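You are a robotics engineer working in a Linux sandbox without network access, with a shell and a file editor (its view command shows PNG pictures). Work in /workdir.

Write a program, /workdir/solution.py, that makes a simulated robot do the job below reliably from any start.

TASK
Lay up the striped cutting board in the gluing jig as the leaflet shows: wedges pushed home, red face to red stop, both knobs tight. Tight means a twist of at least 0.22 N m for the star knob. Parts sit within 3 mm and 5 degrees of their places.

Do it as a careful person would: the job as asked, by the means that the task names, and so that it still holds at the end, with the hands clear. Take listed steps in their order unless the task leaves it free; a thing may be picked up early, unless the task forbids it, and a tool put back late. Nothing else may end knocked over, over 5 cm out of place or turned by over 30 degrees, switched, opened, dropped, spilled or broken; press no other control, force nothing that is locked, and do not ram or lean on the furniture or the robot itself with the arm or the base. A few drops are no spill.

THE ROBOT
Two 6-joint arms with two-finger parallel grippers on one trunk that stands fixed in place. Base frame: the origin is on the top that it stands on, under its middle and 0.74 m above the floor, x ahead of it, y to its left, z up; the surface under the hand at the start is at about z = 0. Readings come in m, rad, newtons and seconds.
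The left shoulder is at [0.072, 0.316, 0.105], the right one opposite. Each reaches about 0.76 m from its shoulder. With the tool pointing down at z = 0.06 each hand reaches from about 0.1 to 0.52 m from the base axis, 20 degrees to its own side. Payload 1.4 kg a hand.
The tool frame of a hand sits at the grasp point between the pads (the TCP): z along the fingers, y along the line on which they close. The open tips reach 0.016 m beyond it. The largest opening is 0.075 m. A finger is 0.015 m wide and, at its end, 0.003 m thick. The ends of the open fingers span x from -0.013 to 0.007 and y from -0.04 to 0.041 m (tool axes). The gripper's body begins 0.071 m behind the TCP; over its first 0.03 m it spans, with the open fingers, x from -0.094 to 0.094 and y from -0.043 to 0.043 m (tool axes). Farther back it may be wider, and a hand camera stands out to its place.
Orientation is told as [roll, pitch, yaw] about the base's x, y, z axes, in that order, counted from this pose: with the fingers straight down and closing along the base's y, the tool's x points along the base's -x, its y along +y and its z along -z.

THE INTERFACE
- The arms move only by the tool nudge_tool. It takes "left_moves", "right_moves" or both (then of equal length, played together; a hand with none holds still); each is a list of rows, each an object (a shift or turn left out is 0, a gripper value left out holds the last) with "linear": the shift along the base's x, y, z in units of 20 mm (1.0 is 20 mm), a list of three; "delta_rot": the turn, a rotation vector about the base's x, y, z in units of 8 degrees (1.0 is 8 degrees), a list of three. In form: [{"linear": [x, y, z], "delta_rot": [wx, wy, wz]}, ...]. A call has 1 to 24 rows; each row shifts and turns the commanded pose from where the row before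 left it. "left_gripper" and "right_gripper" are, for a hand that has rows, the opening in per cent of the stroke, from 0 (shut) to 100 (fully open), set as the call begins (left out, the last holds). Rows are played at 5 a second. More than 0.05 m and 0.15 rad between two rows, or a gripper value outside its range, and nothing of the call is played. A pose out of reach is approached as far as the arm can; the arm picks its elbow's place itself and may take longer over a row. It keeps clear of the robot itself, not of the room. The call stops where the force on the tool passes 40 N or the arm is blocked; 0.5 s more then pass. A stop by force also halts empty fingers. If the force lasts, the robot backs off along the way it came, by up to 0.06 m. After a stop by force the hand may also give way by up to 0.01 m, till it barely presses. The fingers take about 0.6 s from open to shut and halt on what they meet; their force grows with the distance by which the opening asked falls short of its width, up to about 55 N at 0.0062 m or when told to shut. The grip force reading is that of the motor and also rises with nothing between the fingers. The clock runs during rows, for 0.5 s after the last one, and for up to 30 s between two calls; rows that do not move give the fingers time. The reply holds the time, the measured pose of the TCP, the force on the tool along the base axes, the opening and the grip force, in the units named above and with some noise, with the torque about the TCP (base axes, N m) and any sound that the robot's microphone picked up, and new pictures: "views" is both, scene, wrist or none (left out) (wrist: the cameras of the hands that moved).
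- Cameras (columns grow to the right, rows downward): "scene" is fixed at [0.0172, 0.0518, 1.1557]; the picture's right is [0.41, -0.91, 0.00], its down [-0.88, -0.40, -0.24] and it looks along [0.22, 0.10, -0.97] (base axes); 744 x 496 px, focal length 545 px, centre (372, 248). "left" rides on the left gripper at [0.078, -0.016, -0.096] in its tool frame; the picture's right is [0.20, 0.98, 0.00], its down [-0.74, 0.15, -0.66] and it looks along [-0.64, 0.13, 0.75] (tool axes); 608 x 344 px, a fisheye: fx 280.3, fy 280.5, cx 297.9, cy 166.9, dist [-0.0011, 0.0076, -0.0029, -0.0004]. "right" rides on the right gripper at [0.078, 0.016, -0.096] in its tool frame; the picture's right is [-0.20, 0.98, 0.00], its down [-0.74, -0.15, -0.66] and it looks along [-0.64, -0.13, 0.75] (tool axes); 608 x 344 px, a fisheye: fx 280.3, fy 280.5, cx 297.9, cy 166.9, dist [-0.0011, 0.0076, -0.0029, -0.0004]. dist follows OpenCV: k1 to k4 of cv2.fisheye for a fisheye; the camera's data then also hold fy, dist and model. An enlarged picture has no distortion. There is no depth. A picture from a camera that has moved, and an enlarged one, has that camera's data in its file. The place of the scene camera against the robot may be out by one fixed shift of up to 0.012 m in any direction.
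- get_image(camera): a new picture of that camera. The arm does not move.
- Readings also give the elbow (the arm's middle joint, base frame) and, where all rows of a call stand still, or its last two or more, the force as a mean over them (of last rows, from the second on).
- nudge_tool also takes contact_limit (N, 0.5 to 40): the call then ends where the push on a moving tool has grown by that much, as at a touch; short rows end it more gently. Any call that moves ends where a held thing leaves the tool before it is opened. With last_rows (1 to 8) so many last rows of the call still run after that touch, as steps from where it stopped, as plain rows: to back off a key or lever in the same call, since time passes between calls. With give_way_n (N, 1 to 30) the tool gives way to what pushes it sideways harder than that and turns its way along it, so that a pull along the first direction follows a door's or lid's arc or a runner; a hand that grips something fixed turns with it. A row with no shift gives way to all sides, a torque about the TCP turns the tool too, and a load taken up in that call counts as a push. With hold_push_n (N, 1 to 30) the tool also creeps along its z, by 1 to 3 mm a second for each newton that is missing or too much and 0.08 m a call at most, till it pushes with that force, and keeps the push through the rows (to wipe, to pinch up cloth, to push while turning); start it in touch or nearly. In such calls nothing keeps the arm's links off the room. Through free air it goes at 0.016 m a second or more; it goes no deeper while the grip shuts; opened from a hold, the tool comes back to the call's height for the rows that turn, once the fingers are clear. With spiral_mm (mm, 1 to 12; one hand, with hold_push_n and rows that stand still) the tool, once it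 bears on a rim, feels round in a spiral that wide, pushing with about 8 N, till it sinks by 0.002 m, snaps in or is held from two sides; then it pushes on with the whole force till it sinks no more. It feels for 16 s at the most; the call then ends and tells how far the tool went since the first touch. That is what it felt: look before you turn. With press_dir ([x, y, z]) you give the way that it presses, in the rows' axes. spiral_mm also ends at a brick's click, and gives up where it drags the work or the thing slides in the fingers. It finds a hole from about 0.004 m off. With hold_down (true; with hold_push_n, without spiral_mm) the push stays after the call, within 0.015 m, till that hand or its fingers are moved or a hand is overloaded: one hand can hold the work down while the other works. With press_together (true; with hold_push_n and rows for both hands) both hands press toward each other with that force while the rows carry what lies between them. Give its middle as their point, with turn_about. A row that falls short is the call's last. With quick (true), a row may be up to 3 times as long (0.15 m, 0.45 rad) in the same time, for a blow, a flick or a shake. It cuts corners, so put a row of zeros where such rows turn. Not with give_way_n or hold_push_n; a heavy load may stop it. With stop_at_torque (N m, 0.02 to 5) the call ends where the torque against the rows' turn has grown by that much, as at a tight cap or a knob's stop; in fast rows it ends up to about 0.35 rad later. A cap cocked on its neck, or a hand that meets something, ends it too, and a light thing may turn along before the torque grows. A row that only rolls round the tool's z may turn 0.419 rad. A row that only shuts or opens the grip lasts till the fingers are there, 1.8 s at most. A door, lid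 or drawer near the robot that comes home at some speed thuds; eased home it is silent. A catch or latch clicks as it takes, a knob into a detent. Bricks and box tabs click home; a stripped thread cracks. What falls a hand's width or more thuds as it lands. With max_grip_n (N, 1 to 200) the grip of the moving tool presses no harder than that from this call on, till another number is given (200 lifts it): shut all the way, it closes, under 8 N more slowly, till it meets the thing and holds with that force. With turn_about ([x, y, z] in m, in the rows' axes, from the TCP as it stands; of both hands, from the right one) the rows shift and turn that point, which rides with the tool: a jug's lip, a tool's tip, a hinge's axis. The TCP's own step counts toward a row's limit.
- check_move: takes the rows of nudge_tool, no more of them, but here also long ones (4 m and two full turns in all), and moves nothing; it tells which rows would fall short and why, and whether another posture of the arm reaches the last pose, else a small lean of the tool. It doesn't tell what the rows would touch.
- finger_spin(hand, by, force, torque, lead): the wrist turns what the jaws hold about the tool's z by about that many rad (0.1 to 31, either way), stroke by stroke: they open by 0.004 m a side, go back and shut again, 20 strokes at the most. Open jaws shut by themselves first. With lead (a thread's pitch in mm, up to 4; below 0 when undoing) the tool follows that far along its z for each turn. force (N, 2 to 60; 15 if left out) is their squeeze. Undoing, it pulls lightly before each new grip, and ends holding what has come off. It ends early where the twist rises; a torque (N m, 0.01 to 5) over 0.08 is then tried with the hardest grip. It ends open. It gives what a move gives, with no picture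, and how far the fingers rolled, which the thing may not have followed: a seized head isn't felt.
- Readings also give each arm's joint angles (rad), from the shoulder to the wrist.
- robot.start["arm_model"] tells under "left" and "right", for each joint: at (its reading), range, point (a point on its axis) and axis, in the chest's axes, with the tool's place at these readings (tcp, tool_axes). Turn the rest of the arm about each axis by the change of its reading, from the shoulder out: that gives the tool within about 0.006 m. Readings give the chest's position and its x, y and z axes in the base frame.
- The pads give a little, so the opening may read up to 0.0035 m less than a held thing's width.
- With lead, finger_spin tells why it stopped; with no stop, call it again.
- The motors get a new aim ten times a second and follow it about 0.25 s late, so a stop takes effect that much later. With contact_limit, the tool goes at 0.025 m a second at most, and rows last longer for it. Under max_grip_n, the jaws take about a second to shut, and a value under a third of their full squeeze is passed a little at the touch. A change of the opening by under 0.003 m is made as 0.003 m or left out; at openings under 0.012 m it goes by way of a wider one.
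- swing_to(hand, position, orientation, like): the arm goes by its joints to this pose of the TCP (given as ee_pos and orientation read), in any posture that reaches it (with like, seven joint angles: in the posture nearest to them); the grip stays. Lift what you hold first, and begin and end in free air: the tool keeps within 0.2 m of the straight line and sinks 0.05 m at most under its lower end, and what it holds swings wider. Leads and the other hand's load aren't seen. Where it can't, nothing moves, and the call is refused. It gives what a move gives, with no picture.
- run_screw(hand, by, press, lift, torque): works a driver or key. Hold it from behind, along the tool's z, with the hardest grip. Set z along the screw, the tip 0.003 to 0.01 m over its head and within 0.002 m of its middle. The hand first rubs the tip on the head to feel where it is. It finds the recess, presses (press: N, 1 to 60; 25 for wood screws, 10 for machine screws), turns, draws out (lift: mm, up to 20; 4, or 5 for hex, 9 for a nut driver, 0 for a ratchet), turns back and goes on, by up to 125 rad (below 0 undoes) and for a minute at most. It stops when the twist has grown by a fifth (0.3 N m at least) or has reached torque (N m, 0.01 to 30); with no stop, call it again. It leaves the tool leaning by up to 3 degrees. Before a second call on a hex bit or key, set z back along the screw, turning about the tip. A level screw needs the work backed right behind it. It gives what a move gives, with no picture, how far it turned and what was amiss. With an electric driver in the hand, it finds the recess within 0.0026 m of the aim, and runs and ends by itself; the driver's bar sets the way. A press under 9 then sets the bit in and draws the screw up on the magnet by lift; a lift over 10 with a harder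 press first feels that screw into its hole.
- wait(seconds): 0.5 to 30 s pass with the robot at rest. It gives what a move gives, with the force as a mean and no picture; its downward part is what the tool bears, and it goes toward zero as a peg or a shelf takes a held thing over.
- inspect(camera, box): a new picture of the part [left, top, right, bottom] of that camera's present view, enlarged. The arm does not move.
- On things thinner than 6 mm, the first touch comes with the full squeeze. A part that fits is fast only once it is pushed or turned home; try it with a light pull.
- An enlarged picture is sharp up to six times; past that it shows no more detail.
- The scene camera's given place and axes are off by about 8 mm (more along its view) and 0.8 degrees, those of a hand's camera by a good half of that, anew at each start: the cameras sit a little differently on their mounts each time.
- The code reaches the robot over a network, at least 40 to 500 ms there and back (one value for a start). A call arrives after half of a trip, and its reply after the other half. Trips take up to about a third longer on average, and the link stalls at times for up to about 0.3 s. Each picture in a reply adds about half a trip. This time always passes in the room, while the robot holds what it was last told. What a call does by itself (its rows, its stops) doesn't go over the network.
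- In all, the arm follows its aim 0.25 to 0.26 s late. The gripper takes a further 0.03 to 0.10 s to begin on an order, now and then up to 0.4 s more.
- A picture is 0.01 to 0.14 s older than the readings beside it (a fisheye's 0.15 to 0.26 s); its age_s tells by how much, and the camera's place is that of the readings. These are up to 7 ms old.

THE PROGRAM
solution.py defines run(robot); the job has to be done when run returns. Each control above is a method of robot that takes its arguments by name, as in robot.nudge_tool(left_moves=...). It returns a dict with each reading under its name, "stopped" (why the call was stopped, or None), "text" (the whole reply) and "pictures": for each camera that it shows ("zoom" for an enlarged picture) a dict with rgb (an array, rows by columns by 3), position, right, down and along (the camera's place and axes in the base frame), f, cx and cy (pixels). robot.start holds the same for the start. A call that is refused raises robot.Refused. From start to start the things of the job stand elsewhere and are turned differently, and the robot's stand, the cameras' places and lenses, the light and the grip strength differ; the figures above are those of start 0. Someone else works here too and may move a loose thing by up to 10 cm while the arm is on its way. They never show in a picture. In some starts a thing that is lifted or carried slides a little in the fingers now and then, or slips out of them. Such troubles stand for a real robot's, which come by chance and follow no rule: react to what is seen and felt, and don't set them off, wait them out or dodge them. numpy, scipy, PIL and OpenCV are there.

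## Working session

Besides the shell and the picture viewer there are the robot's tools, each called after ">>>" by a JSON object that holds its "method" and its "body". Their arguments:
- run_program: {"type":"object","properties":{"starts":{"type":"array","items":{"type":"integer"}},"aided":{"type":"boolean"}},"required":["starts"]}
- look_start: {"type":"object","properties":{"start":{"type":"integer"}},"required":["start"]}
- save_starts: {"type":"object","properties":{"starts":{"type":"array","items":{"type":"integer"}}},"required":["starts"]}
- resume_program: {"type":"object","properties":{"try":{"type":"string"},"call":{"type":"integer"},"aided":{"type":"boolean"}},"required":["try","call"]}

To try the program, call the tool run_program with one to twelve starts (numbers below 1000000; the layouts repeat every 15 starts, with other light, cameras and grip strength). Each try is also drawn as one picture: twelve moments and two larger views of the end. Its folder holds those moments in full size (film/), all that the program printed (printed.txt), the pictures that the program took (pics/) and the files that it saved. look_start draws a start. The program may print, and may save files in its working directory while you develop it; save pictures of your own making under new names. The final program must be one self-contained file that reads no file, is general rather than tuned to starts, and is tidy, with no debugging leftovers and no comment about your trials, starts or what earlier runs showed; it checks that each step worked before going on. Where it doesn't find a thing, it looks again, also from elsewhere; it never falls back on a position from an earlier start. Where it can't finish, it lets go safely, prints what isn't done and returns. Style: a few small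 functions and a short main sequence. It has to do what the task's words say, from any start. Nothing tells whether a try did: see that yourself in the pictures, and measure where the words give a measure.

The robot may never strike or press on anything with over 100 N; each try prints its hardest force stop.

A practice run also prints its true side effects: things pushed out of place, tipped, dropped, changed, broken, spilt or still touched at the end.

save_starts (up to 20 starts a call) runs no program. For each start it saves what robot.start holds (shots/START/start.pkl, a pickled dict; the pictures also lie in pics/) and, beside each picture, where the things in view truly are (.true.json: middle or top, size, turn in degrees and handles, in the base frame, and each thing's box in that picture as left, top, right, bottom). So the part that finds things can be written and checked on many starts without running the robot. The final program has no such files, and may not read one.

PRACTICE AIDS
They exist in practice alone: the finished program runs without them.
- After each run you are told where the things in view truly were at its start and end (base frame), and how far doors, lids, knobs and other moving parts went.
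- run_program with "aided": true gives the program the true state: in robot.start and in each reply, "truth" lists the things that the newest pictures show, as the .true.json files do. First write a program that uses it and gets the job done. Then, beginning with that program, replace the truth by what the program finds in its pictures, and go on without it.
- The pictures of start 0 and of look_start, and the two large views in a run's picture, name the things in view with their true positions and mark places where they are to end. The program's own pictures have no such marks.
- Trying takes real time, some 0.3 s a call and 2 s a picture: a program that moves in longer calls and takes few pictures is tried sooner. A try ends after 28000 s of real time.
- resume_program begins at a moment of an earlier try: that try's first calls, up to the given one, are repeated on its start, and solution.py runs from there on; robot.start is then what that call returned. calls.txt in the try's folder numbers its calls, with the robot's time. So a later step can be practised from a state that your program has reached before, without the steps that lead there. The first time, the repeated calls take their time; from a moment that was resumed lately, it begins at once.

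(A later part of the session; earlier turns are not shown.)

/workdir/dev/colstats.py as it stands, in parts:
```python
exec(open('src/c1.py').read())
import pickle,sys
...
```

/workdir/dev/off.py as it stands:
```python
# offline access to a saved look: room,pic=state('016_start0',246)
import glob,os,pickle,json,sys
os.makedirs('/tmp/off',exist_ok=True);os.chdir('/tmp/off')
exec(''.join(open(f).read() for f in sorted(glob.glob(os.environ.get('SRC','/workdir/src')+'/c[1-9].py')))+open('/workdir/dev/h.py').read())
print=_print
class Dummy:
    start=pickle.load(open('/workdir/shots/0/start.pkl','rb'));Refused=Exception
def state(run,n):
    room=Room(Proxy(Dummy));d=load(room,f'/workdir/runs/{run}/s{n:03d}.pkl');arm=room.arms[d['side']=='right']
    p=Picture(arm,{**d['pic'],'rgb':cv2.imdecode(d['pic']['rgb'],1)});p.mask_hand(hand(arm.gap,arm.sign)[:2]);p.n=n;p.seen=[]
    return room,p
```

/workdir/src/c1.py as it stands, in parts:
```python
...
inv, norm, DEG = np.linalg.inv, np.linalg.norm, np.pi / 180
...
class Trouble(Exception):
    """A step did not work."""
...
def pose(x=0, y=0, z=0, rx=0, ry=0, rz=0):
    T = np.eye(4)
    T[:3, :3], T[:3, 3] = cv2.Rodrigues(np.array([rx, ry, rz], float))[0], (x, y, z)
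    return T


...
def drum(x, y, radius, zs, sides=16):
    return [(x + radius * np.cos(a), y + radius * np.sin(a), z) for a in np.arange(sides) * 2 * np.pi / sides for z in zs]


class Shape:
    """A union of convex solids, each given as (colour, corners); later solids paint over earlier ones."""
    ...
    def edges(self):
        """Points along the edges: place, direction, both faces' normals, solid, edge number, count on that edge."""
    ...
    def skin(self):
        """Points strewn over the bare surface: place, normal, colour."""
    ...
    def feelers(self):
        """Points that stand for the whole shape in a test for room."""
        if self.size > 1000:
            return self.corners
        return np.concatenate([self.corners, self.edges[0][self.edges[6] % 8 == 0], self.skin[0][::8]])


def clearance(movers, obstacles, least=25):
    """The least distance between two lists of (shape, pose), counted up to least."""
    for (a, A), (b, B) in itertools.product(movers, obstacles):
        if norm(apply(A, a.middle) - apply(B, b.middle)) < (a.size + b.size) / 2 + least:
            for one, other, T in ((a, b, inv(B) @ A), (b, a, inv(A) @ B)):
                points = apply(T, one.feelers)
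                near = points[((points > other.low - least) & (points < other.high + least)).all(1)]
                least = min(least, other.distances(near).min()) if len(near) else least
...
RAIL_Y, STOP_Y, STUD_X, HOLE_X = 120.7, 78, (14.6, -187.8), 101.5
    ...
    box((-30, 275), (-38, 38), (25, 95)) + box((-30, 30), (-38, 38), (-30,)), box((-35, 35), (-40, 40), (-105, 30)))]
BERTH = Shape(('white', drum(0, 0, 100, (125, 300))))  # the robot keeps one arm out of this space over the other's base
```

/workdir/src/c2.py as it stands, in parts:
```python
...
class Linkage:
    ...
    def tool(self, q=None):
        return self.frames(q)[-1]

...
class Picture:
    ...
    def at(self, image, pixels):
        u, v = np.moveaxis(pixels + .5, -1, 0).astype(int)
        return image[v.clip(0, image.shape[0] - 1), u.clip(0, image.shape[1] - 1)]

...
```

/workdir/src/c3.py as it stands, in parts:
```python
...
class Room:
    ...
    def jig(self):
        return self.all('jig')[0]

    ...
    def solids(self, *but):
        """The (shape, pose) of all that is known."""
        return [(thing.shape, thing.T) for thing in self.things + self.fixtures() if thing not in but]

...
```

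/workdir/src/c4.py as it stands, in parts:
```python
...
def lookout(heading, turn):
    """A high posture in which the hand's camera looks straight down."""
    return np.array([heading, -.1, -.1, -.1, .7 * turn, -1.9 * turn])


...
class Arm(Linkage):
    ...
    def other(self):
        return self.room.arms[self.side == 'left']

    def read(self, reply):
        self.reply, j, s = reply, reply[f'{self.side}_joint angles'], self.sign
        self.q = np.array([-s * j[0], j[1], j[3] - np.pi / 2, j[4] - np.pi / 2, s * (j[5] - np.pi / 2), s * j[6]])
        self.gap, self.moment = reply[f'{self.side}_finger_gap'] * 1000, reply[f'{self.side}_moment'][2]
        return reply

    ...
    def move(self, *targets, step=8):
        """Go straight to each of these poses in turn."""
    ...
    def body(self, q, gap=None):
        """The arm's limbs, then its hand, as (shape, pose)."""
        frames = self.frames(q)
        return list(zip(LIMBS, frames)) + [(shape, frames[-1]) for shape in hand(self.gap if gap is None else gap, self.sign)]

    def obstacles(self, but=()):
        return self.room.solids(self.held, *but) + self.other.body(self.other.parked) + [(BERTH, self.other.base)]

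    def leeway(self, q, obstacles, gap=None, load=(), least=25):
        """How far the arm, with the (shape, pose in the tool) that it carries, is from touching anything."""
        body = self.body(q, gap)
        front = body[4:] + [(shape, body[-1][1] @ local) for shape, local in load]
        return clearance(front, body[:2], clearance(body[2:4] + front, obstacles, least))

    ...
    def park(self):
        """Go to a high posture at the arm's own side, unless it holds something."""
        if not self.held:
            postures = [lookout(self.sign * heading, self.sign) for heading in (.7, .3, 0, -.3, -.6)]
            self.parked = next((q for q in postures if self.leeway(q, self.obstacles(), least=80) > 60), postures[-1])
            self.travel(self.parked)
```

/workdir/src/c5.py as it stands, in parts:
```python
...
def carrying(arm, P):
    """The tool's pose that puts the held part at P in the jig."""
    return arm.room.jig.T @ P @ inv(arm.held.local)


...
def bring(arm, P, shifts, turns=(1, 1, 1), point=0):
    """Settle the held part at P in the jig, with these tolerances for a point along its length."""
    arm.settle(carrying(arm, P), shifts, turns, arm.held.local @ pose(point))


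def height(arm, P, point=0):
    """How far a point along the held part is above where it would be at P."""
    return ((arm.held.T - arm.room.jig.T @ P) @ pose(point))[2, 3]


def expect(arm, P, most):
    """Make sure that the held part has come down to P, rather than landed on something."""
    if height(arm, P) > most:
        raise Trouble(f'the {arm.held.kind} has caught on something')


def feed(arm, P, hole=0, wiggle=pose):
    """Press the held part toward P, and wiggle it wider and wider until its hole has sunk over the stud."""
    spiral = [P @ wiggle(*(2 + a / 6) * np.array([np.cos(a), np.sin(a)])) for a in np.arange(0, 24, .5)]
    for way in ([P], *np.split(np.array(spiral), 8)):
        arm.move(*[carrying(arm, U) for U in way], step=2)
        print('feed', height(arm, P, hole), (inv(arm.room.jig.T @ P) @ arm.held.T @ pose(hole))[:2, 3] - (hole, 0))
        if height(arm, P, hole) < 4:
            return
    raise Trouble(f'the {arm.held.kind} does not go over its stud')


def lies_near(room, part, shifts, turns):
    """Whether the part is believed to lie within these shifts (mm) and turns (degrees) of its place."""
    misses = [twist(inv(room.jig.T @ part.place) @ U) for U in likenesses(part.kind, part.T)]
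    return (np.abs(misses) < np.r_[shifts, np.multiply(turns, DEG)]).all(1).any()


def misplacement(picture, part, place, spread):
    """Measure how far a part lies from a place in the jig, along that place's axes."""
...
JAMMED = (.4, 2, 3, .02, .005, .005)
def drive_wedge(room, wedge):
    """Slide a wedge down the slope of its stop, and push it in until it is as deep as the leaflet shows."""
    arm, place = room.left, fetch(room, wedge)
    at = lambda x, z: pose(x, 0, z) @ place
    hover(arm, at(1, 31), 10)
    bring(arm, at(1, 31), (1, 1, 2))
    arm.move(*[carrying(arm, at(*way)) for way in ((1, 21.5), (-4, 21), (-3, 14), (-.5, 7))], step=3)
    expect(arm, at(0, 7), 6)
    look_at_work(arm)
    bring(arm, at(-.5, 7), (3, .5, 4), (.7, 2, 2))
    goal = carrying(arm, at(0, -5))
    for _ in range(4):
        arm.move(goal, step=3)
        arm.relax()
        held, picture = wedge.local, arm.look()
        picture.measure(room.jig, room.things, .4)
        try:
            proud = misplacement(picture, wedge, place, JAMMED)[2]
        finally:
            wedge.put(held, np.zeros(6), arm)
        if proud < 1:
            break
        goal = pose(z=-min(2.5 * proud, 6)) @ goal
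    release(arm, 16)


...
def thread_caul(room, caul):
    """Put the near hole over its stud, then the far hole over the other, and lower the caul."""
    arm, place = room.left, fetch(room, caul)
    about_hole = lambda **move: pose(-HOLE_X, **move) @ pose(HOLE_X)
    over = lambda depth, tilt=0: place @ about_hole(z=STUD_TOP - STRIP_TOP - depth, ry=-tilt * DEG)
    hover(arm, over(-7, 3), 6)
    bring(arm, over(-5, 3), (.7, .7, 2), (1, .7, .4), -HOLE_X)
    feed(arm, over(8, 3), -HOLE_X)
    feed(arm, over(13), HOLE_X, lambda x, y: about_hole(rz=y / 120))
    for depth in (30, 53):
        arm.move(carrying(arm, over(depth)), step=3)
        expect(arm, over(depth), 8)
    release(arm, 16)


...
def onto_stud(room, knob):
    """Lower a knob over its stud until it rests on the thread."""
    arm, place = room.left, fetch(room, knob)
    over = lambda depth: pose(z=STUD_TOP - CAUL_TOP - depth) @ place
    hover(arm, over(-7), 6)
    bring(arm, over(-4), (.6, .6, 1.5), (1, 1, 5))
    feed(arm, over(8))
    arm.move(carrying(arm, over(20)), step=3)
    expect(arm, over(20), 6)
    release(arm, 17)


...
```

```bash
cd /workdir && cat > dev/park.py <<'E'
exec(open('/workdir/dev/off.py').read())
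room,pic=state('039_start217',480);a=room.right;ob=room.solids()
for turn in (-1,1):
  for back in (0,.25,.45):
    print('turn',turn,'back',back,end=': ')
    for h in (.7,.3,0,-.3,-.6):
        q=lookout(-h,turn)+back*np.array([0,-1,1,0,0,0]);print(h,round(a.leeway(q,ob,least=150)),round(clearance(a.body(q)[2:],ob,150)),a.tool(q)[:3,3].round(),end=' | ')
    print()
E
OMP_NUM_THREADS=1 python3 dev/park.py | sed 's/  */ /g'; cat dev/mock.py | head -60
```

```text
turn -1 back 0: 0.7 -60 -60 [ 194. -588. 310.] | 0.3 -60 -60 [ 296. -513. 311.] | 0 -60 -60 [ 349. -435. 312.] | -0.3 -18 -18 [ 377. -344. 313.] | -0.6 50 50 [ 376. -249. 313.] | 
turn -1 back 0.25: 0.7 -23 -23 [ 145. -546. 295.] | 0.3 -43 -43 [ 235. -495. 297.] | 0 -28 -28 [ 285. -435. 297.] | -0.3 12 12 [ 315. -363. 298.] | -0.6 61 61 [ 323. -285. 298.] | 
turn -1 back 0.45: 0.7 24 24 [ 108. -516. 273.] | 0.3 -1 -1 [ 189. -481. 274.] | 0 5 5 [ 237. -435. 274.] | -0.3 33 33 [ 270. -377. 275.] | -0.6 69 69 [ 284. -313. 275.] | 
turn 1 back 0: 0.7 -60 -60 [ 365. -370. 310.] | 0.3 -19 -19 [ 368. -246. 311.] | 0 29 29 [ 339. -158. 311.] | -0.3 91 91 [285. -82. 310.] | -0.6 105 105 [211. -26. 309.] | 
turn 1 back 0.25: 0.7 1 1 [ 315. -328. 296.] | 0.3 38 38 [ 307. -227. 296.] | 0 74 74 [ 275. -158. 296.] | -0.3 80 120 [ 224. -102. 296.] | -0.6 96 96 [158. -63. 295.] | 
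turn 1 back 0.45: 0.7 48 48 [ 278. -298. 273.] | 0.3 60 80 [ 261. -214. 273.] | 0 57 107 [ 227. -159. 273.] | -0.3 57 114 [ 178. -116. 272.] | -0.6 72 75 [119. -90. 272.] | 
# planner test without physics or vision: mock.py start[:seed] ...
import glob,sys,time,pickle,traceback
exec(''.join(open(f).read() for f in sorted(glob.glob('src/c[1-9].py'))))
exec('def things'+open('dev/vt.py').read().split('def things')[1].split('def survey_log')[0]);sys.path.insert(0,'dev');import truth as TR
np.set_printoptions(precision=2,suppress=True,linewidth=190)
_print=print;print=lambda *a:None
class Pic:
    def __init__(s,arm): s.arm=arm
    def measure(s,*a,**k): return True
class Robot:
    def __init__(s,n): s.start=pickle.load(open(f'shots/{n%15}/start.pkl','rb'))
ROWS=[0]
def nudge(s,rows,**o): s.q=s.aim;ROWS[0]+=len(rows);return {'stopped':None}
def grip(s,gap,f=0): s.gap=gap if gap>0 or not s.want else s.want
Arm.nudge=nudge;Arm.grip=grip;Arm.look=lambda s:Pic(s);Arm.lag=lambda s,q,w:w*1e-9;Arm.want=0;Arm.relax=lambda s:None
Room.refresh=lambda *a,**k:None;Room.seek=lambda *a,**k:True
_approach=approach;OUT=[]
def approach(*a):
    r=_approach(*a);r[1].want=r.hold.width;t=twist(r.hold.reach@DOWN);OUT.append('%s%s%.0f'%(a[1].kind[:2],r[1].side[0].upper(),r[0])+('(%d,%d,%d)'%(t[0],t[4]/DEG,t[3]/DEG) if r[0]>4 else ''));return r
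_release=release
def release(arm,*a): _release(arm,*a);arm.want=0
exec(open('dev/mockx.py').read())
for arg in sys.argv[1:]:
    n,seed=(list(map(int,arg.split(':')))+[None])[:2]
    room=Room(Robot(n));t0=time.time();OUT.clear();ROWS[0]=0
    for k,T in things(n)[::-1]:
        t=Thing(room.filter,k);t.put(T,np.zeros(6));room.things.append(t)
    if not room.all('leaflet'): t=Thing(room.filter,'leaflet');t.put(room.jig.T@pose(175),np.zeros(6));room.things.append(t)
    room.top=ConvexHull(np.concatenate([apply(t.T,t.shape.corners)[:,:2] for t in room.things]+[[a.base[:2,3] for a in room.arms]])).equations
    try:
        for a in room.arms: a.q=a.aim=a.goal=lookout(.3,a.sign);a.park()
        for kind,place,method in steps(): persist(room,fit,kind,place,method)
        persist(room,clamp)
    except Trouble as e: OUT.append('FAIL %s @%s'%(e,[f.name+':%d'%f.lineno for f in traceback.extract_tb(e.__traceback__)][2:]))
    _print(arg,'%.0fs rows %d'%(time.time()-t0,ROWS[0]),*OUT,flush=True)
```

```bash
cd /workdir && rm -rf dev/old/src_h && cp -r src dev/old/src_h && python3 - <<'E'
def sub(f,a,b):
    s=open(f).read();assert s.count(a)==1,(f,a,s.count(a));open(f,'w').write(s.replace(a,b))
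sub('src/c1.py',"""BERTH = Shape(('white', drum(0, 0, 100, (125, 300))))  # the robot keeps one arm out of this space over the other's base
""","")
sub('src/c1.py',"""self.edges[0][self.edges[6] % 8 == 0], self.skin[0][::8]])
""","""self.edges[0][self.edges[6] % 8 == 0], self.skin[0][::8]])

    @functools.cache
    def grown(self, margin):
        \"\"\"The shape with a berth around it, for a test for room.\"\"\"
        shape = copy.copy(self)
        shape.planes, shape.feelers = self.planes - (0, 0, 0, margin), self.feelers
        shape.low, shape.high, shape.size = self.low - margin, self.high + margin, self.size + 3 * margin
        return shape
""")
sub('src/c4.py',"""        return self.room.solids(self.held, *but) + self.other.body(self.other.parked) + [(BERTH, self.other.base)]
""","""        \"\"\"All that is known, with the other arm and the berth that the robot keeps around it but for a hand-over.\"\"\"
        base, *limbs = self.other.body(self.other.parked)
        return [*self.room.solids(self.held, *but), base, *[(shape.grown(0 if self.other.held else 50), T) for shape, T in limbs]]
""")
sub('src/c4.py',"""            postures = [lookout(self.sign * heading, self.sign) for heading in (.7, .3, 0, -.3, -.6)]
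            self.parked = next((q for q in postures if self.leeway(q, self.obstacles(), least=80) > 60), postures[-1])
""","""            postures = [lookout(self.sign * heading, self.sign) + (0, -back, back, 0, 0, 0)
                        for heading, back in ((.7, 0), (.3, 0), (0, .45), (-.6, .45))]
            self.parked = next((q for q in postures if self.leeway(q, self.room.solids(), least=80) > 45), postures[-1])
""")
s=open('src/c5.py').read()
a=s.index('def feed(');b=s.index('def lies_near')
s=s[:a]+'''def feed(arm, P, turns, hole=0):
    """Lower the held part to P, and then to spots farther and farther around, until its hole sinks over the stud."""
    for k in range(16):
        radius = np.sqrt(k + 2) * (k > 0)
        spot = P @ pose(.6 + radius * np.cos(2.4 * k - 2), radius * np.sin(2.4 * k - 2))  # the hand gives inward
        bring(arm, pose(z=12) @ spot, (.6, .6, 1.5), turns, hole)
        arm.move(carrying(arm, spot), step=2)
        print('feed', height(arm, P, hole), (inv(arm.room.jig.T @ P) @ arm.held.T @ pose(hole))[:2, 3] - (hole, 0))
        if height(arm, P, hole) < 4:
            return
    raise Trouble(f'the {arm.held.kind} does not go over its stud')


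'''+s[b:]
open('src/c5.py','w').write(s)
sub('src/c5.py',"""    bring(arm, over(-5, 3), (.7, .7, 2), (1, .7, .4), -HOLE_X)
    feed(arm, over(8, 3), -HOLE_X)
    feed(arm, over(13), HOLE_X, lambda x, y: about_hole(rz=y / 120))
    for depth in (30, 53):
        arm.move(carrying(arm, over(depth)), step=3)
        expect(arm, over(depth), 8)
""","""    feed(arm, over(8, 3), (1, .7, .4), -HOLE_X)
    for swing in (0, 1, -1, 2, -2, 3, -3):
        arm.move(carrying(arm, over(13) @ about_hole(rz=swing * DEG)), step=2)
        print('feed', height(arm, over(13), HOLE_X), swing, 0)
        if height(arm, over(13), HOLE_X) < 5.5:
            break
    else:
        raise Trouble('the caul does not go over its second stud')
    for depth in (30, 53):
        arm.move(carrying(arm, over(depth)), step=3)
        expect(arm, over(depth), 8)
""")
sub('src/c5.py',"""    bring(arm, over(-4), (.6, .6, 1.5), (1, 1, 5))
    feed(arm, over(8))
""","""    feed(arm, over(8), (1, 1, 5))
""")
sub('src/c5.py',"""    goal = carrying(arm, at(0, -5))
    for _ in range(4):
        arm.move(goal, step=3)
""","""    goal = room.jig.T @ at(0, -2.5)
    for _ in range(7):
        arm.move(goal @ inv(wedge.local), step=3)
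""")
sub('src/c5.py',"""            proud = misplacement(picture, wedge, place, JAMMED)[2]
""","""            aside, proud = misplacement(picture, wedge, place, JAMMED)[1:3]
""")
sub('src/c5.py',"""        if proud < 1:
            break
        goal = pose(z=-min(2.5 * proud, 6)) @ goal
""","""        if abs(aside) < (1 if attempt < 3 else 2) and proud < 2 or attempt == 6:
            break
        goal = goal @ pose(0, -.8 * aside * (abs(aside) > 1), -np.clip(2.5 * (proud - 1), -2, 5))
        if abs(aside) > 1:
            arm.move(pose(z=6) @ pose(*(goal @ inv(wedge.T))[:2, 3]) @ arm.T, step=3)
""")
E
grep -n "def drive_wedge" -A32 src/c5.py
```

```text
463:def drive_wedge(room, wedge):
464-    """Slide a wedge down the slope of its stop, and push it in until it is as deep as the leaflet shows."""
465-    arm, place = room.left, fetch(room, wedge)
466-    at = lambda x, z: pose(x, 0, z) @ place
467-    hover(arm, at(1, 31), 10)
468-    bring(arm, at(1, 31), (1, 1, 2))
469-    arm.move(*[carrying(arm, at(*way)) for way in ((1, 21.5), (-4, 21), (-3, 14), (-.5, 7))], step=3)
470-    expect(arm, at(0, 7), 6)
471-    look_at_work(arm)
472-    bring(arm, at(-.5, 7), (3, .5, 4), (.7, 2, 2))
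473-    goal = room.jig.T @ at(0, -2.5)
474-    for _ in range(7):
475-        arm.move(goal @ inv(wedge.local), step=3)
476-        arm.relax()
477-        held, picture = wedge.local, arm.look()
478-        picture.measure(room.jig, room.things, .4)
479-        try:
480-            aside, proud = misplacement(picture, wedge, place, JAMMED)[1:3]
481-        finally:
482-            wedge.put(held, np.zeros(6), arm)
483-        if abs(aside) < (1 if attempt < 3 else 2) and proud < 2 or attempt == 6:
484-            break
485-        goal = goal @ pose(0, -.8 * aside * (abs(aside) > 1), -np.clip(2.5 * (proud - 1), -2, 5))
486-        if abs(aside) > 1:
487-            arm.move(pose(z=6) @ pose(*(goal @ inv(wedge.T))[:2, 3]) @ arm.T, step=3)
488-    release(arm, 16)
489-
490-
491-def set_wedge(room, wedge):
492-    if not lies_near(room, wedge, (2.5, 2.5, 2.5), (3, 3, 3)):
493-        drive_wedge(room, wedge)
494-    demand(wedge, inspect(room, wedge, wedge.place, JAMMED), 3.2)
495-
```

```bash
cd /workdir && grep -n "def " src/c5.py && sed -n 400,520p src/c5.py
```

```text
10:def seat_camera(arm):
21:def far_looks(arm):
30:def close_looks(room, point):
43:def survey(room):
63:def look_at_place(room, part, place):
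76:def knob_height(room, knob):
87:def find(room, part):
115:def holds(kind):
139:def best_opening(arm, T, width, obstacles):
148:def fitting_place(arm, part, seat):
156:def plan_grasp(arms, part, T, most=np.inf, shunned=(), liked=()):
176:def upright(part):
182:def still_there(room, picture, part):
192:def approach(room, part):
221:def check_hold(arm):
231:def pick(room, part):
257:def release(arm, extra):
268:def on_its_side(arm):
272:def resting_pose(arm, seat, righted):
284:def free_spot(arm, righted):
308:def put_down(arm):
322:def hold_out(arm):
331:def fetch(room, part):
351:def carrying(arm, P):
356:def look_at_work(arm):
362:def hover(arm, P, height):
369:def bring(arm, P, shifts, turns=(1, 1, 1), point=0):
374:def height(arm, P, point=0):
379:def expect(arm, P, most):
385:def feed(arm, P, turns, hole=0):
398:def lies_near(room, part, shifts, turns):
404:def misplacement(picture, part, place, spread):
413:def inspect(room, part, place, spread):
417:def demand(part, miss, shift=2.8, turn=3):
422:def lower_strip(room, strip):
433:def push_strip(room, strip):
449:def lay_strip(room, strip):
463:def drive_wedge(room, wedge):
491:def set_wedge(room, wedge):
497:def thread_caul(room, caul):
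517:def lay_caul(room, caul):
523:def onto_stud(room, knob):
534:def mount_knob(room, knob):
543:def turning_way(arm, knob, tool):
552:def turn_knob(room, knob, angle):
584:def clamp(room):
598:def steps():
607:def let_go(room):
623:def easiest(room, kind, place):
632:def fit(room, kind, place, method):
642:def persist(room, step, *details):
654:def run(robot):
    misses = [twist(inv(room.jig.T @ part.place) @ U) for U in likenesses(part.kind, part.T)]
    return (np.abs(misses) < np.r_[shifts, np.multiply(turns, DEG)]).all(1).any()


def misplacement(picture, part, place, spread):
    """Measure how far a part lies from a place in the jig, along that place's axes."""
    room = picture.arm.room
    part.put(place, spread, room.jig)
    if not picture.measure(part, room.things):
        raise Trouble(f'the {part.kind} is not where it was put')
    return twist(inv(place) @ part.local)


def inspect(room, part, place, spread):
    return misplacement(look_at_place(room, part, place), part, place, spread)


def demand(part, miss, shift=2.8, turn=3):
    if norm(miss[:3]) > shift or norm(miss[3:]) > turn * DEG:
        raise Trouble(f'the {part.kind} lies {norm(miss[:3]):.1f} mm and {norm(miss[3:]) / DEG:.1f} degrees off its place')


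def lower_strip(room, strip):
    """Lower one end between the rails, slide it up to its rail, and lower the other end."""
    arm, place = room.left, pose(-10) @ fetch(room, strip)
    tilted = lambda inset, height, tilt: place @ pose(120 - inset, 0, height, ry=tilt * DEG) @ pose(-120)
    hover(arm, tilted(7, 12, 5), 21)
    bring(arm, tilted(7, 12, 5), (2, 2, 2), (1, 1, .7))
    arm.move(*[carrying(arm, tilted(*way)) for way in ((7, 1, 5), (-8, 1, 5), (-7, -1, -1), (-1, -3, 0))], step=3)
    release(arm, 7)
    demand(strip, inspect(room, strip, place, (3, 2.5, 2.5, .02, .025, .015)) * (.6, 0, 1, 0, 1, 0), 2.8, 1.3)


def push_strip(room, strip):
    """Push a strip toward the fence with the side of the shut fingers, low enough not to tip it."""
    arm, width = room.left, STRIPS[strip.kind]
    start, end = apply(inv(room.jig.T), strip.middle)[0] - width / 2 - 8, strip.place[0, 3] - width / 2 + 7
    tips = [lambda x, y=y, lean=lean, turn=turn: room.jig.T @ pose(x, y * np.sign(turn), PLATE + 7, ry=-lean * DEG) @ pose(z=TIP, rz=turn) @ DOWN
            for y, lean in ((0, 10), (10, 10), (21, 10), (21, 6), (21, 2)) for turn in np.array([1, -1]) * np.sign(arm.q[5]) * np.pi / 2]
    tip = tips[arm.first_free([tip(start) for tip in tips], arm.obstacles([strip]), 0)]
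    arm.grip(0)
    arm.travel(arm.above(tip(start), 75))
    arm.settle(pose(z=30) @ tip(start), (2, 2, 1.5), at=pose(z=TIP))
    arm.move(tip(start), tip(end), step=4)
    arm.move(tip(end - 15))
    arm.rise(80)
    arm.grip(75)


def lay_strip(room, strip):
    if not lies_near(room, strip, (4, 30, 3), (6, 1.3, 5)):
        lower_strip(room, strip)
    for _ in range(3):
        push_strip(room, strip)
        miss = inspect(room, strip, strip.place, (1, 3, 2, .02, .02, .02))
        if abs(miss[1]) + 100 * abs(miss[5]) < 2.5:
            break
    demand(strip, miss)


JAMMED = (.4, 2, 3, .02, .005, .005)


def drive_wedge(room, wedge):
    """Slide a wedge down the slope of its stop, and push it in until it is as deep as the leaflet shows."""
    arm, place = room.left, fetch(room, wedge)
    at = lambda x, z: pose(x, 0, z) @ place
    hover(arm, at(1, 31), 10)
    bring(arm, at(1, 31), (1, 1, 2))
    arm.move(*[carrying(arm, at(*way)) for way in ((1, 21.5), (-4, 21), (-3, 14), (-.5, 7))], step=3)
    expect(arm, at(0, 7), 6)
    look_at_work(arm)
    bring(arm, at(-.5, 7), (3, .5, 4), (.7, 2, 2))
    goal = room.jig.T @ at(0, -2.5)
    for _ in range(7):
        arm.move(goal @ inv(wedge.local), step=3)
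        arm.relax()
        held, picture = wedge.local, arm.look()
        picture.measure(room.jig, room.things, .4)
        try:
            aside, proud = misplacement(picture, wedge, place, JAMMED)[1:3]
        finally:
            wedge.put(held, np.zeros(6), arm)
        if abs(aside) < (1 if attempt < 3 else 2) and proud < 2 or attempt == 6:
            break
        goal = goal @ pose(0, -.8 * aside * (abs(aside) > 1), -np.clip(2.5 * (proud - 1), -2, 5))
        if abs(aside) > 1:
            arm.move(pose(z=6) @ pose(*(goal @ inv(wedge.T))[:2, 3]) @ arm.T, step=3)
    release(arm, 16)


def set_wedge(room, wedge):
    if not lies_near(room, wedge, (2.5, 2.5, 2.5), (3, 3, 3)):
        drive_wedge(room, wedge)
    demand(wedge, inspect(room, wedge, wedge.place, JAMMED), 3.2)


def thread_caul(room, caul):
    """Put the near hole over its stud, then the far hole over the other, and lower the caul."""
    arm, place = room.left, fetch(room, caul)
    about_hole = lambda **move: pose(-HOLE_X, **move) @ pose(HOLE_X)
    over = lambda depth, tilt=0: place @ about_hole(z=STUD_TOP - STRIP_TOP - depth, ry=-tilt * DEG)
    hover(arm, over(-7, 3), 6)
    feed(arm, over(8, 3), (1, .7, .4), -HOLE_X)
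    for swing in (0, 1, -1, 2, -2, 3, -3):
        arm.move(carrying(arm, over(13) @ about_hole(rz=swing * DEG)), step=2)
        print('feed', height(arm, over(13), HOLE_X), swing, 0)
        if height(arm, over(13), HOLE_X) < 5.5:
            break
    else:
        raise Trouble('the caul does not go over its second stud')
    for depth in (30, 53):
        arm.move(carrying(arm, over(depth)), step=3)
        expect(arm, over(depth), 8)
    release(arm, 16)


def lay_caul(room, caul):
    if not lies_near(room, caul, (3, 3, 2.5), (3, 1.5, 2)):
        thread_caul(room, caul)
    demand(caul, inspect(room, caul, caul.place, (1, 1, 3, .03, .02, .01)))
```

```bash
cd /workdir && cat src/c4.py
```

```text
# ---------------------------------------------------------------- moving

def lookout(heading, turn):
    """A high posture in which the hand's camera looks straight down."""
    return np.array([heading, -.1, -.1, -.1, .7 * turn, -1.9 * turn])


def way_up(tool):
    """The steepest way on which open fingers slide off what lies between them."""
    return unit((0, 0, 1) - tool[:3, 1] * tool[2, 1])


class Arm(Linkage):
    """An arm that goes to true poses, leading its joints by as much as friction holds them back."""
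    STIFFNESS = np.array([80, 80, 80, 20, 10, 10]) * 1000

    def __init__(self, robot, room, side):
        super().__init__(room.filter, side)
        self.robot, self.room, self.held = robot, room, None
        self.read(robot.start)
        self.aim = self.goal = self.parked = self.q

    @property
    def other(self):
        return self.room.arms[self.side == 'left']

    def read(self, reply):
        self.reply, j, s = reply, reply[f'{self.side}_joint angles'], self.sign
        self.q = np.array([-s * j[0], j[1], j[3] - np.pi / 2, j[4] - np.pi / 2, s * (j[5] - np.pi / 2), s * j[6]])
        self.gap, self.moment = reply[f'{self.side}_finger_gap'] * 1000, reply[f'{self.side}_moment'][2]
        return reply

    def nudge(self, rows, **options):
        try:
            return self.read(self.robot.nudge_tool(**{f'{self.side}_moves': rows}, **options))
        except self.robot.Refused as refusal:
            raise Trouble(f'a move was refused: {refusal}') from refusal

    def grip(self, gap):
        self.nudge([{}] * 5, **{f'{self.side}_gripper': float(np.clip(gap / .75, 0, 100))})

    def look(self):
        return Picture(self, self.nudge([{}], views='wrist')['pictures'][self.side])

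    def relax(self):
        """Command the pose in which the arm is: it stops pressing, and its command is known exactly again."""
        self.goal, reading = self.q, lambda name: self.reply[f'{self.side}_{name}']
        try:
            self.read(self.robot.swing_to(hand=self.side, position=reading('ee_pos'), orientation=reading('orientation'),
                                          like=reading('joint angles')))
            self.aim = self.goal
        except self.robot.Refused:
            self.command([self.goal], 30)

    def command(self, aims, step):
        """Lead the command through these joint positions, in rows of at most step."""
        way = [chain(self.base, self.aim)[-1]]
        for aim in aims:
            for count in itertools.count(int(abs(aim - self.aim).max() / .11) + 1):
                leg = [chain(self.base, q)[-1] for q in np.linspace(self.aim, aim, count + 1)]
                if all((apart(A, B) < (step, .14)).all() for A, B in zip(leg, leg[1:])):
                    break
            way, self.aim = way + leg[1:], aim
        rows = [{'linear': list((B - A)[:3, 3] / 20), 'delta_rot': list(twist(B @ inv(A))[3:] / (8 * DEG))}
                for A, B in zip(way, way[1:])] + [{}] * 2
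        for first in range(0, len(rows), 24):
            stopped = self.nudge(rows[first:first + 24])['stopped']
            if stopped or self.dropped():
                self.aim = self.goal = self.q
                raise Trouble(f'the {self.held.kind} has slipped out' if self.dropped() else f'the {self.side} arm {stopped}')

    def load(self):
        return [(self.held.shape, self.held.local)] if self.held else []

    def dropped(self):
        return self.held and self.gap < 8

    def lag(self, q, way):
        """How far friction, which grows with the reach, and the load keep the joints from their command."""
        frames = chain(pose(), q)
        reach = norm((frames[4] + .6 * frames[2])[:2, 3]) / 500
        lag = (way * (.2, .15 + 1.1 * reach, .8, .57, .65, .6) - (0, .15, .12, 0, 0, 0)) * DEG
        if self.held:
            middle, weight = apply(frames[-1] @ self.held.local, self.held.shape.middle), 6.4e-6 * self.held.shape.hulls[0].volume
            lag += [np.cross(middle - T[:3, 3], (0, 0, weight)) @ T[:3, axis] for T, (axis, _) in zip(frames, LINKS)] / self.STIFFNESS
        return lag

    def lead(self, path, step):
        """Bring the joints along this path."""
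        aims, ahead = [], self.aim - self.goal
        for q in path:
            change, self.goal = q - self.goal, q
            short = self.lag(q, np.sign(change)) - ahead
            ahead = ahead + short * (1 - np.exp(-abs(change) / np.where(short * change > 0, .2 * DEG, 2 * DEG)))
            aims.append(np.clip(q + ahead, LOWEST, HIGHEST))
        self.command(aims, step)

    def move(self, *targets, step=8):
        """Go straight to each of these poses in turn."""
        path = []
        for A, B in zip([self.tool(self.goal), *targets], targets):
            count = int(max(apart(A, B) / (step, step / 300))) + 1
            path += [self.solve(between(A, B, (k + 1) / count), -.05) for k in range(count)]
        if any(q is None for q in path):
            raise Trouble(f'a move is out of reach for the {self.side} arm')
        self.lead(path, 30)

    def settle(self, T, shifts, turns=(1, 1, 1), at=np.eye(4), tries=12):
        """Go to a pose in free air, and correct it until the frame at, which rides with the tool, misses its place
        by no more than these shifts (mm) and turns (degrees)."""
        tolerance = np.r_[shifts, np.multiply(turns, DEG)]
        if apart(self.tool(self.goal), T) @ (1, 100) > .1:
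            self.move(T)
        for attempt in range(tries):
            miss = twist(inv(self.tool() @ at) @ T @ at)
            better = self.solve(self.tool() @ at @ pose(*miss * (abs(miss) > tolerance / 2)) @ inv(at), -.1)
            if better is None or (abs(miss) < tolerance * max(1, attempt / 5)).all():
                break
            if norm(self.reply[f'{self.side}_contact_force']) > 22:
                raise Trouble(f'the {self.side} hand has met something')
            self.command([self.aim + (better - self.q).clip(-DEG, DEG)], 30)

    def body(self, q, gap=None):
        """The arm's limbs, then its hand, as (shape, pose)."""
        frames = self.frames(q)
        return list(zip(LIMBS, frames)) + [(shape, frames[-1]) for shape in hand(self.gap if gap is None else gap, self.sign)]

    def obstacles(self, but=()):
        """All that is known, with the other arm and the berth that the robot keeps around it but for a hand-over."""
        base, *limbs = self.other.body(self.other.parked)
        return [*self.room.solids(self.held, *but), base, *[(shape.grown(0 if self.other.held else 50), T) for shape, T in limbs]]

    def leeway(self, q, obstacles, gap=None, load=(), least=25):
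        """How far the arm, with the (shape, pose in the tool) that it carries, is from touching anything."""
        body = self.body(q, gap)
        front = body[4:] + [(shape, body[-1][1] @ local) for shape, local in load]
        return clearance(front, body[:2], clearance(body[2:4] + front, obstacles, least))

    def route(self, goal):
        """Joint positions from here to the goal, past all that is known."""
        others = self.other.body(self.other.q) + [(BENCH, pose())]
        leeway = functools.partial(self.leeway, obstacles=self.obstacles() + others, load=self.load(), least=18)
        ends = [(q, leeway(q)) for q in (self.goal, goal)]
        for attempt in range(600):
            spread, vias = min(attempt / 60, 1) * (1 + attempt / 500), []
            for share in (RANDOM.uniform(0, .4), RANDOM.uniform(.6, 1)):
                shift = spread * RANDOM.normal((0, -.2, -.05, 0, 0, 0), (.2, .2, .25, .2, .1, .5))
                shift[3] -= shift[1] + shift[2]
                vias.append(np.clip(self.goal + share * (goal - self.goal) + shift, LOWEST + .05, HIGHEST - .05))
            path = [q for a, b in zip([self.goal, *vias], [*vias, goal])
                    for q in np.linspace(a, b, int(norm((b - a) * (1.5, 1.5, 1, .7, .6, .5)) / .08) + 2)[1:]]
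            if all(leeway(q) > min(17, *[room - 1 + 40 * norm(q - end) for end, room in ends])
                   for q in RANDOM.permutation(path)):
                return [*vias, goal]
        raise Trouble(f'the {self.side} arm finds no free way')

    def travel(self, goal):
        """Go by a free way to a posture or a pose."""
        goal = goal if goal.ndim == 1 else self.solve(goal, 0)
        if goal is None:
            raise Trouble(f'a place is out of reach for the {self.side} arm')
        if norm(goal - self.goal) > .01:
            self.relax()
            self.lead(self.route(goal), 35)

    def above(self, T, height):
        """A pose this much higher than T, leaning outward and drawn back as far as the reach demands.  For a hand
        that is rolled far to its side, the way up is square to the line on which the fingers close."""
        (x, y), up = unit((T - self.base)[:2, 3]), height * (way_up(T) if abs(T[2, 1]) > .6 else np.array([0, 0, 1]))
        for back, lean in itertools.product(np.array([0, .3, -.3, .6, -.6, 1]) * height, np.arange(0, .6, .05)):
            U = pose(*T[:3, 3] + up - (x * back, y * back, 0), y * lean, -x * lean) @ pose(*-T[:3, 3]) @ T
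            if self.solve(U, .04) is not None:
                return U
        return pose(*up) @ T

    def rise(self, height):
        targets = [self.above(self.tool(self.goal), z) for z in (min(height, 35), height)]
        self.move(*[T for T in targets if self.solve(T, 0) is not None], step=10)

    def first_free(self, targets, obstacles, gap=None):
        """The number of the first of these poses that is within reach and leaves room."""
        for number, T in enumerate(targets):
            q = self.solve(T, .04)
            if q is not None and self.leeway(q, obstacles, gap, self.load()) > 5:
                return number
        raise Trouble(f'there is no room for the {self.side} hand')

    def park(self):
        """Go to a high posture at the arm's own side, unless it holds something."""
        if not self.held:
            postures = [lookout(self.sign * heading, self.sign) + (0, -back, back, 0, 0, 0)
                        for heading, back in ((.7, 0), (.3, 0), (0, .45), (-.6, .45))]
            self.parked = next((q for q in postures if self.leeway(q, self.room.solids(), least=80) > 45), postures[-1])
            self.travel(self.parked)
```

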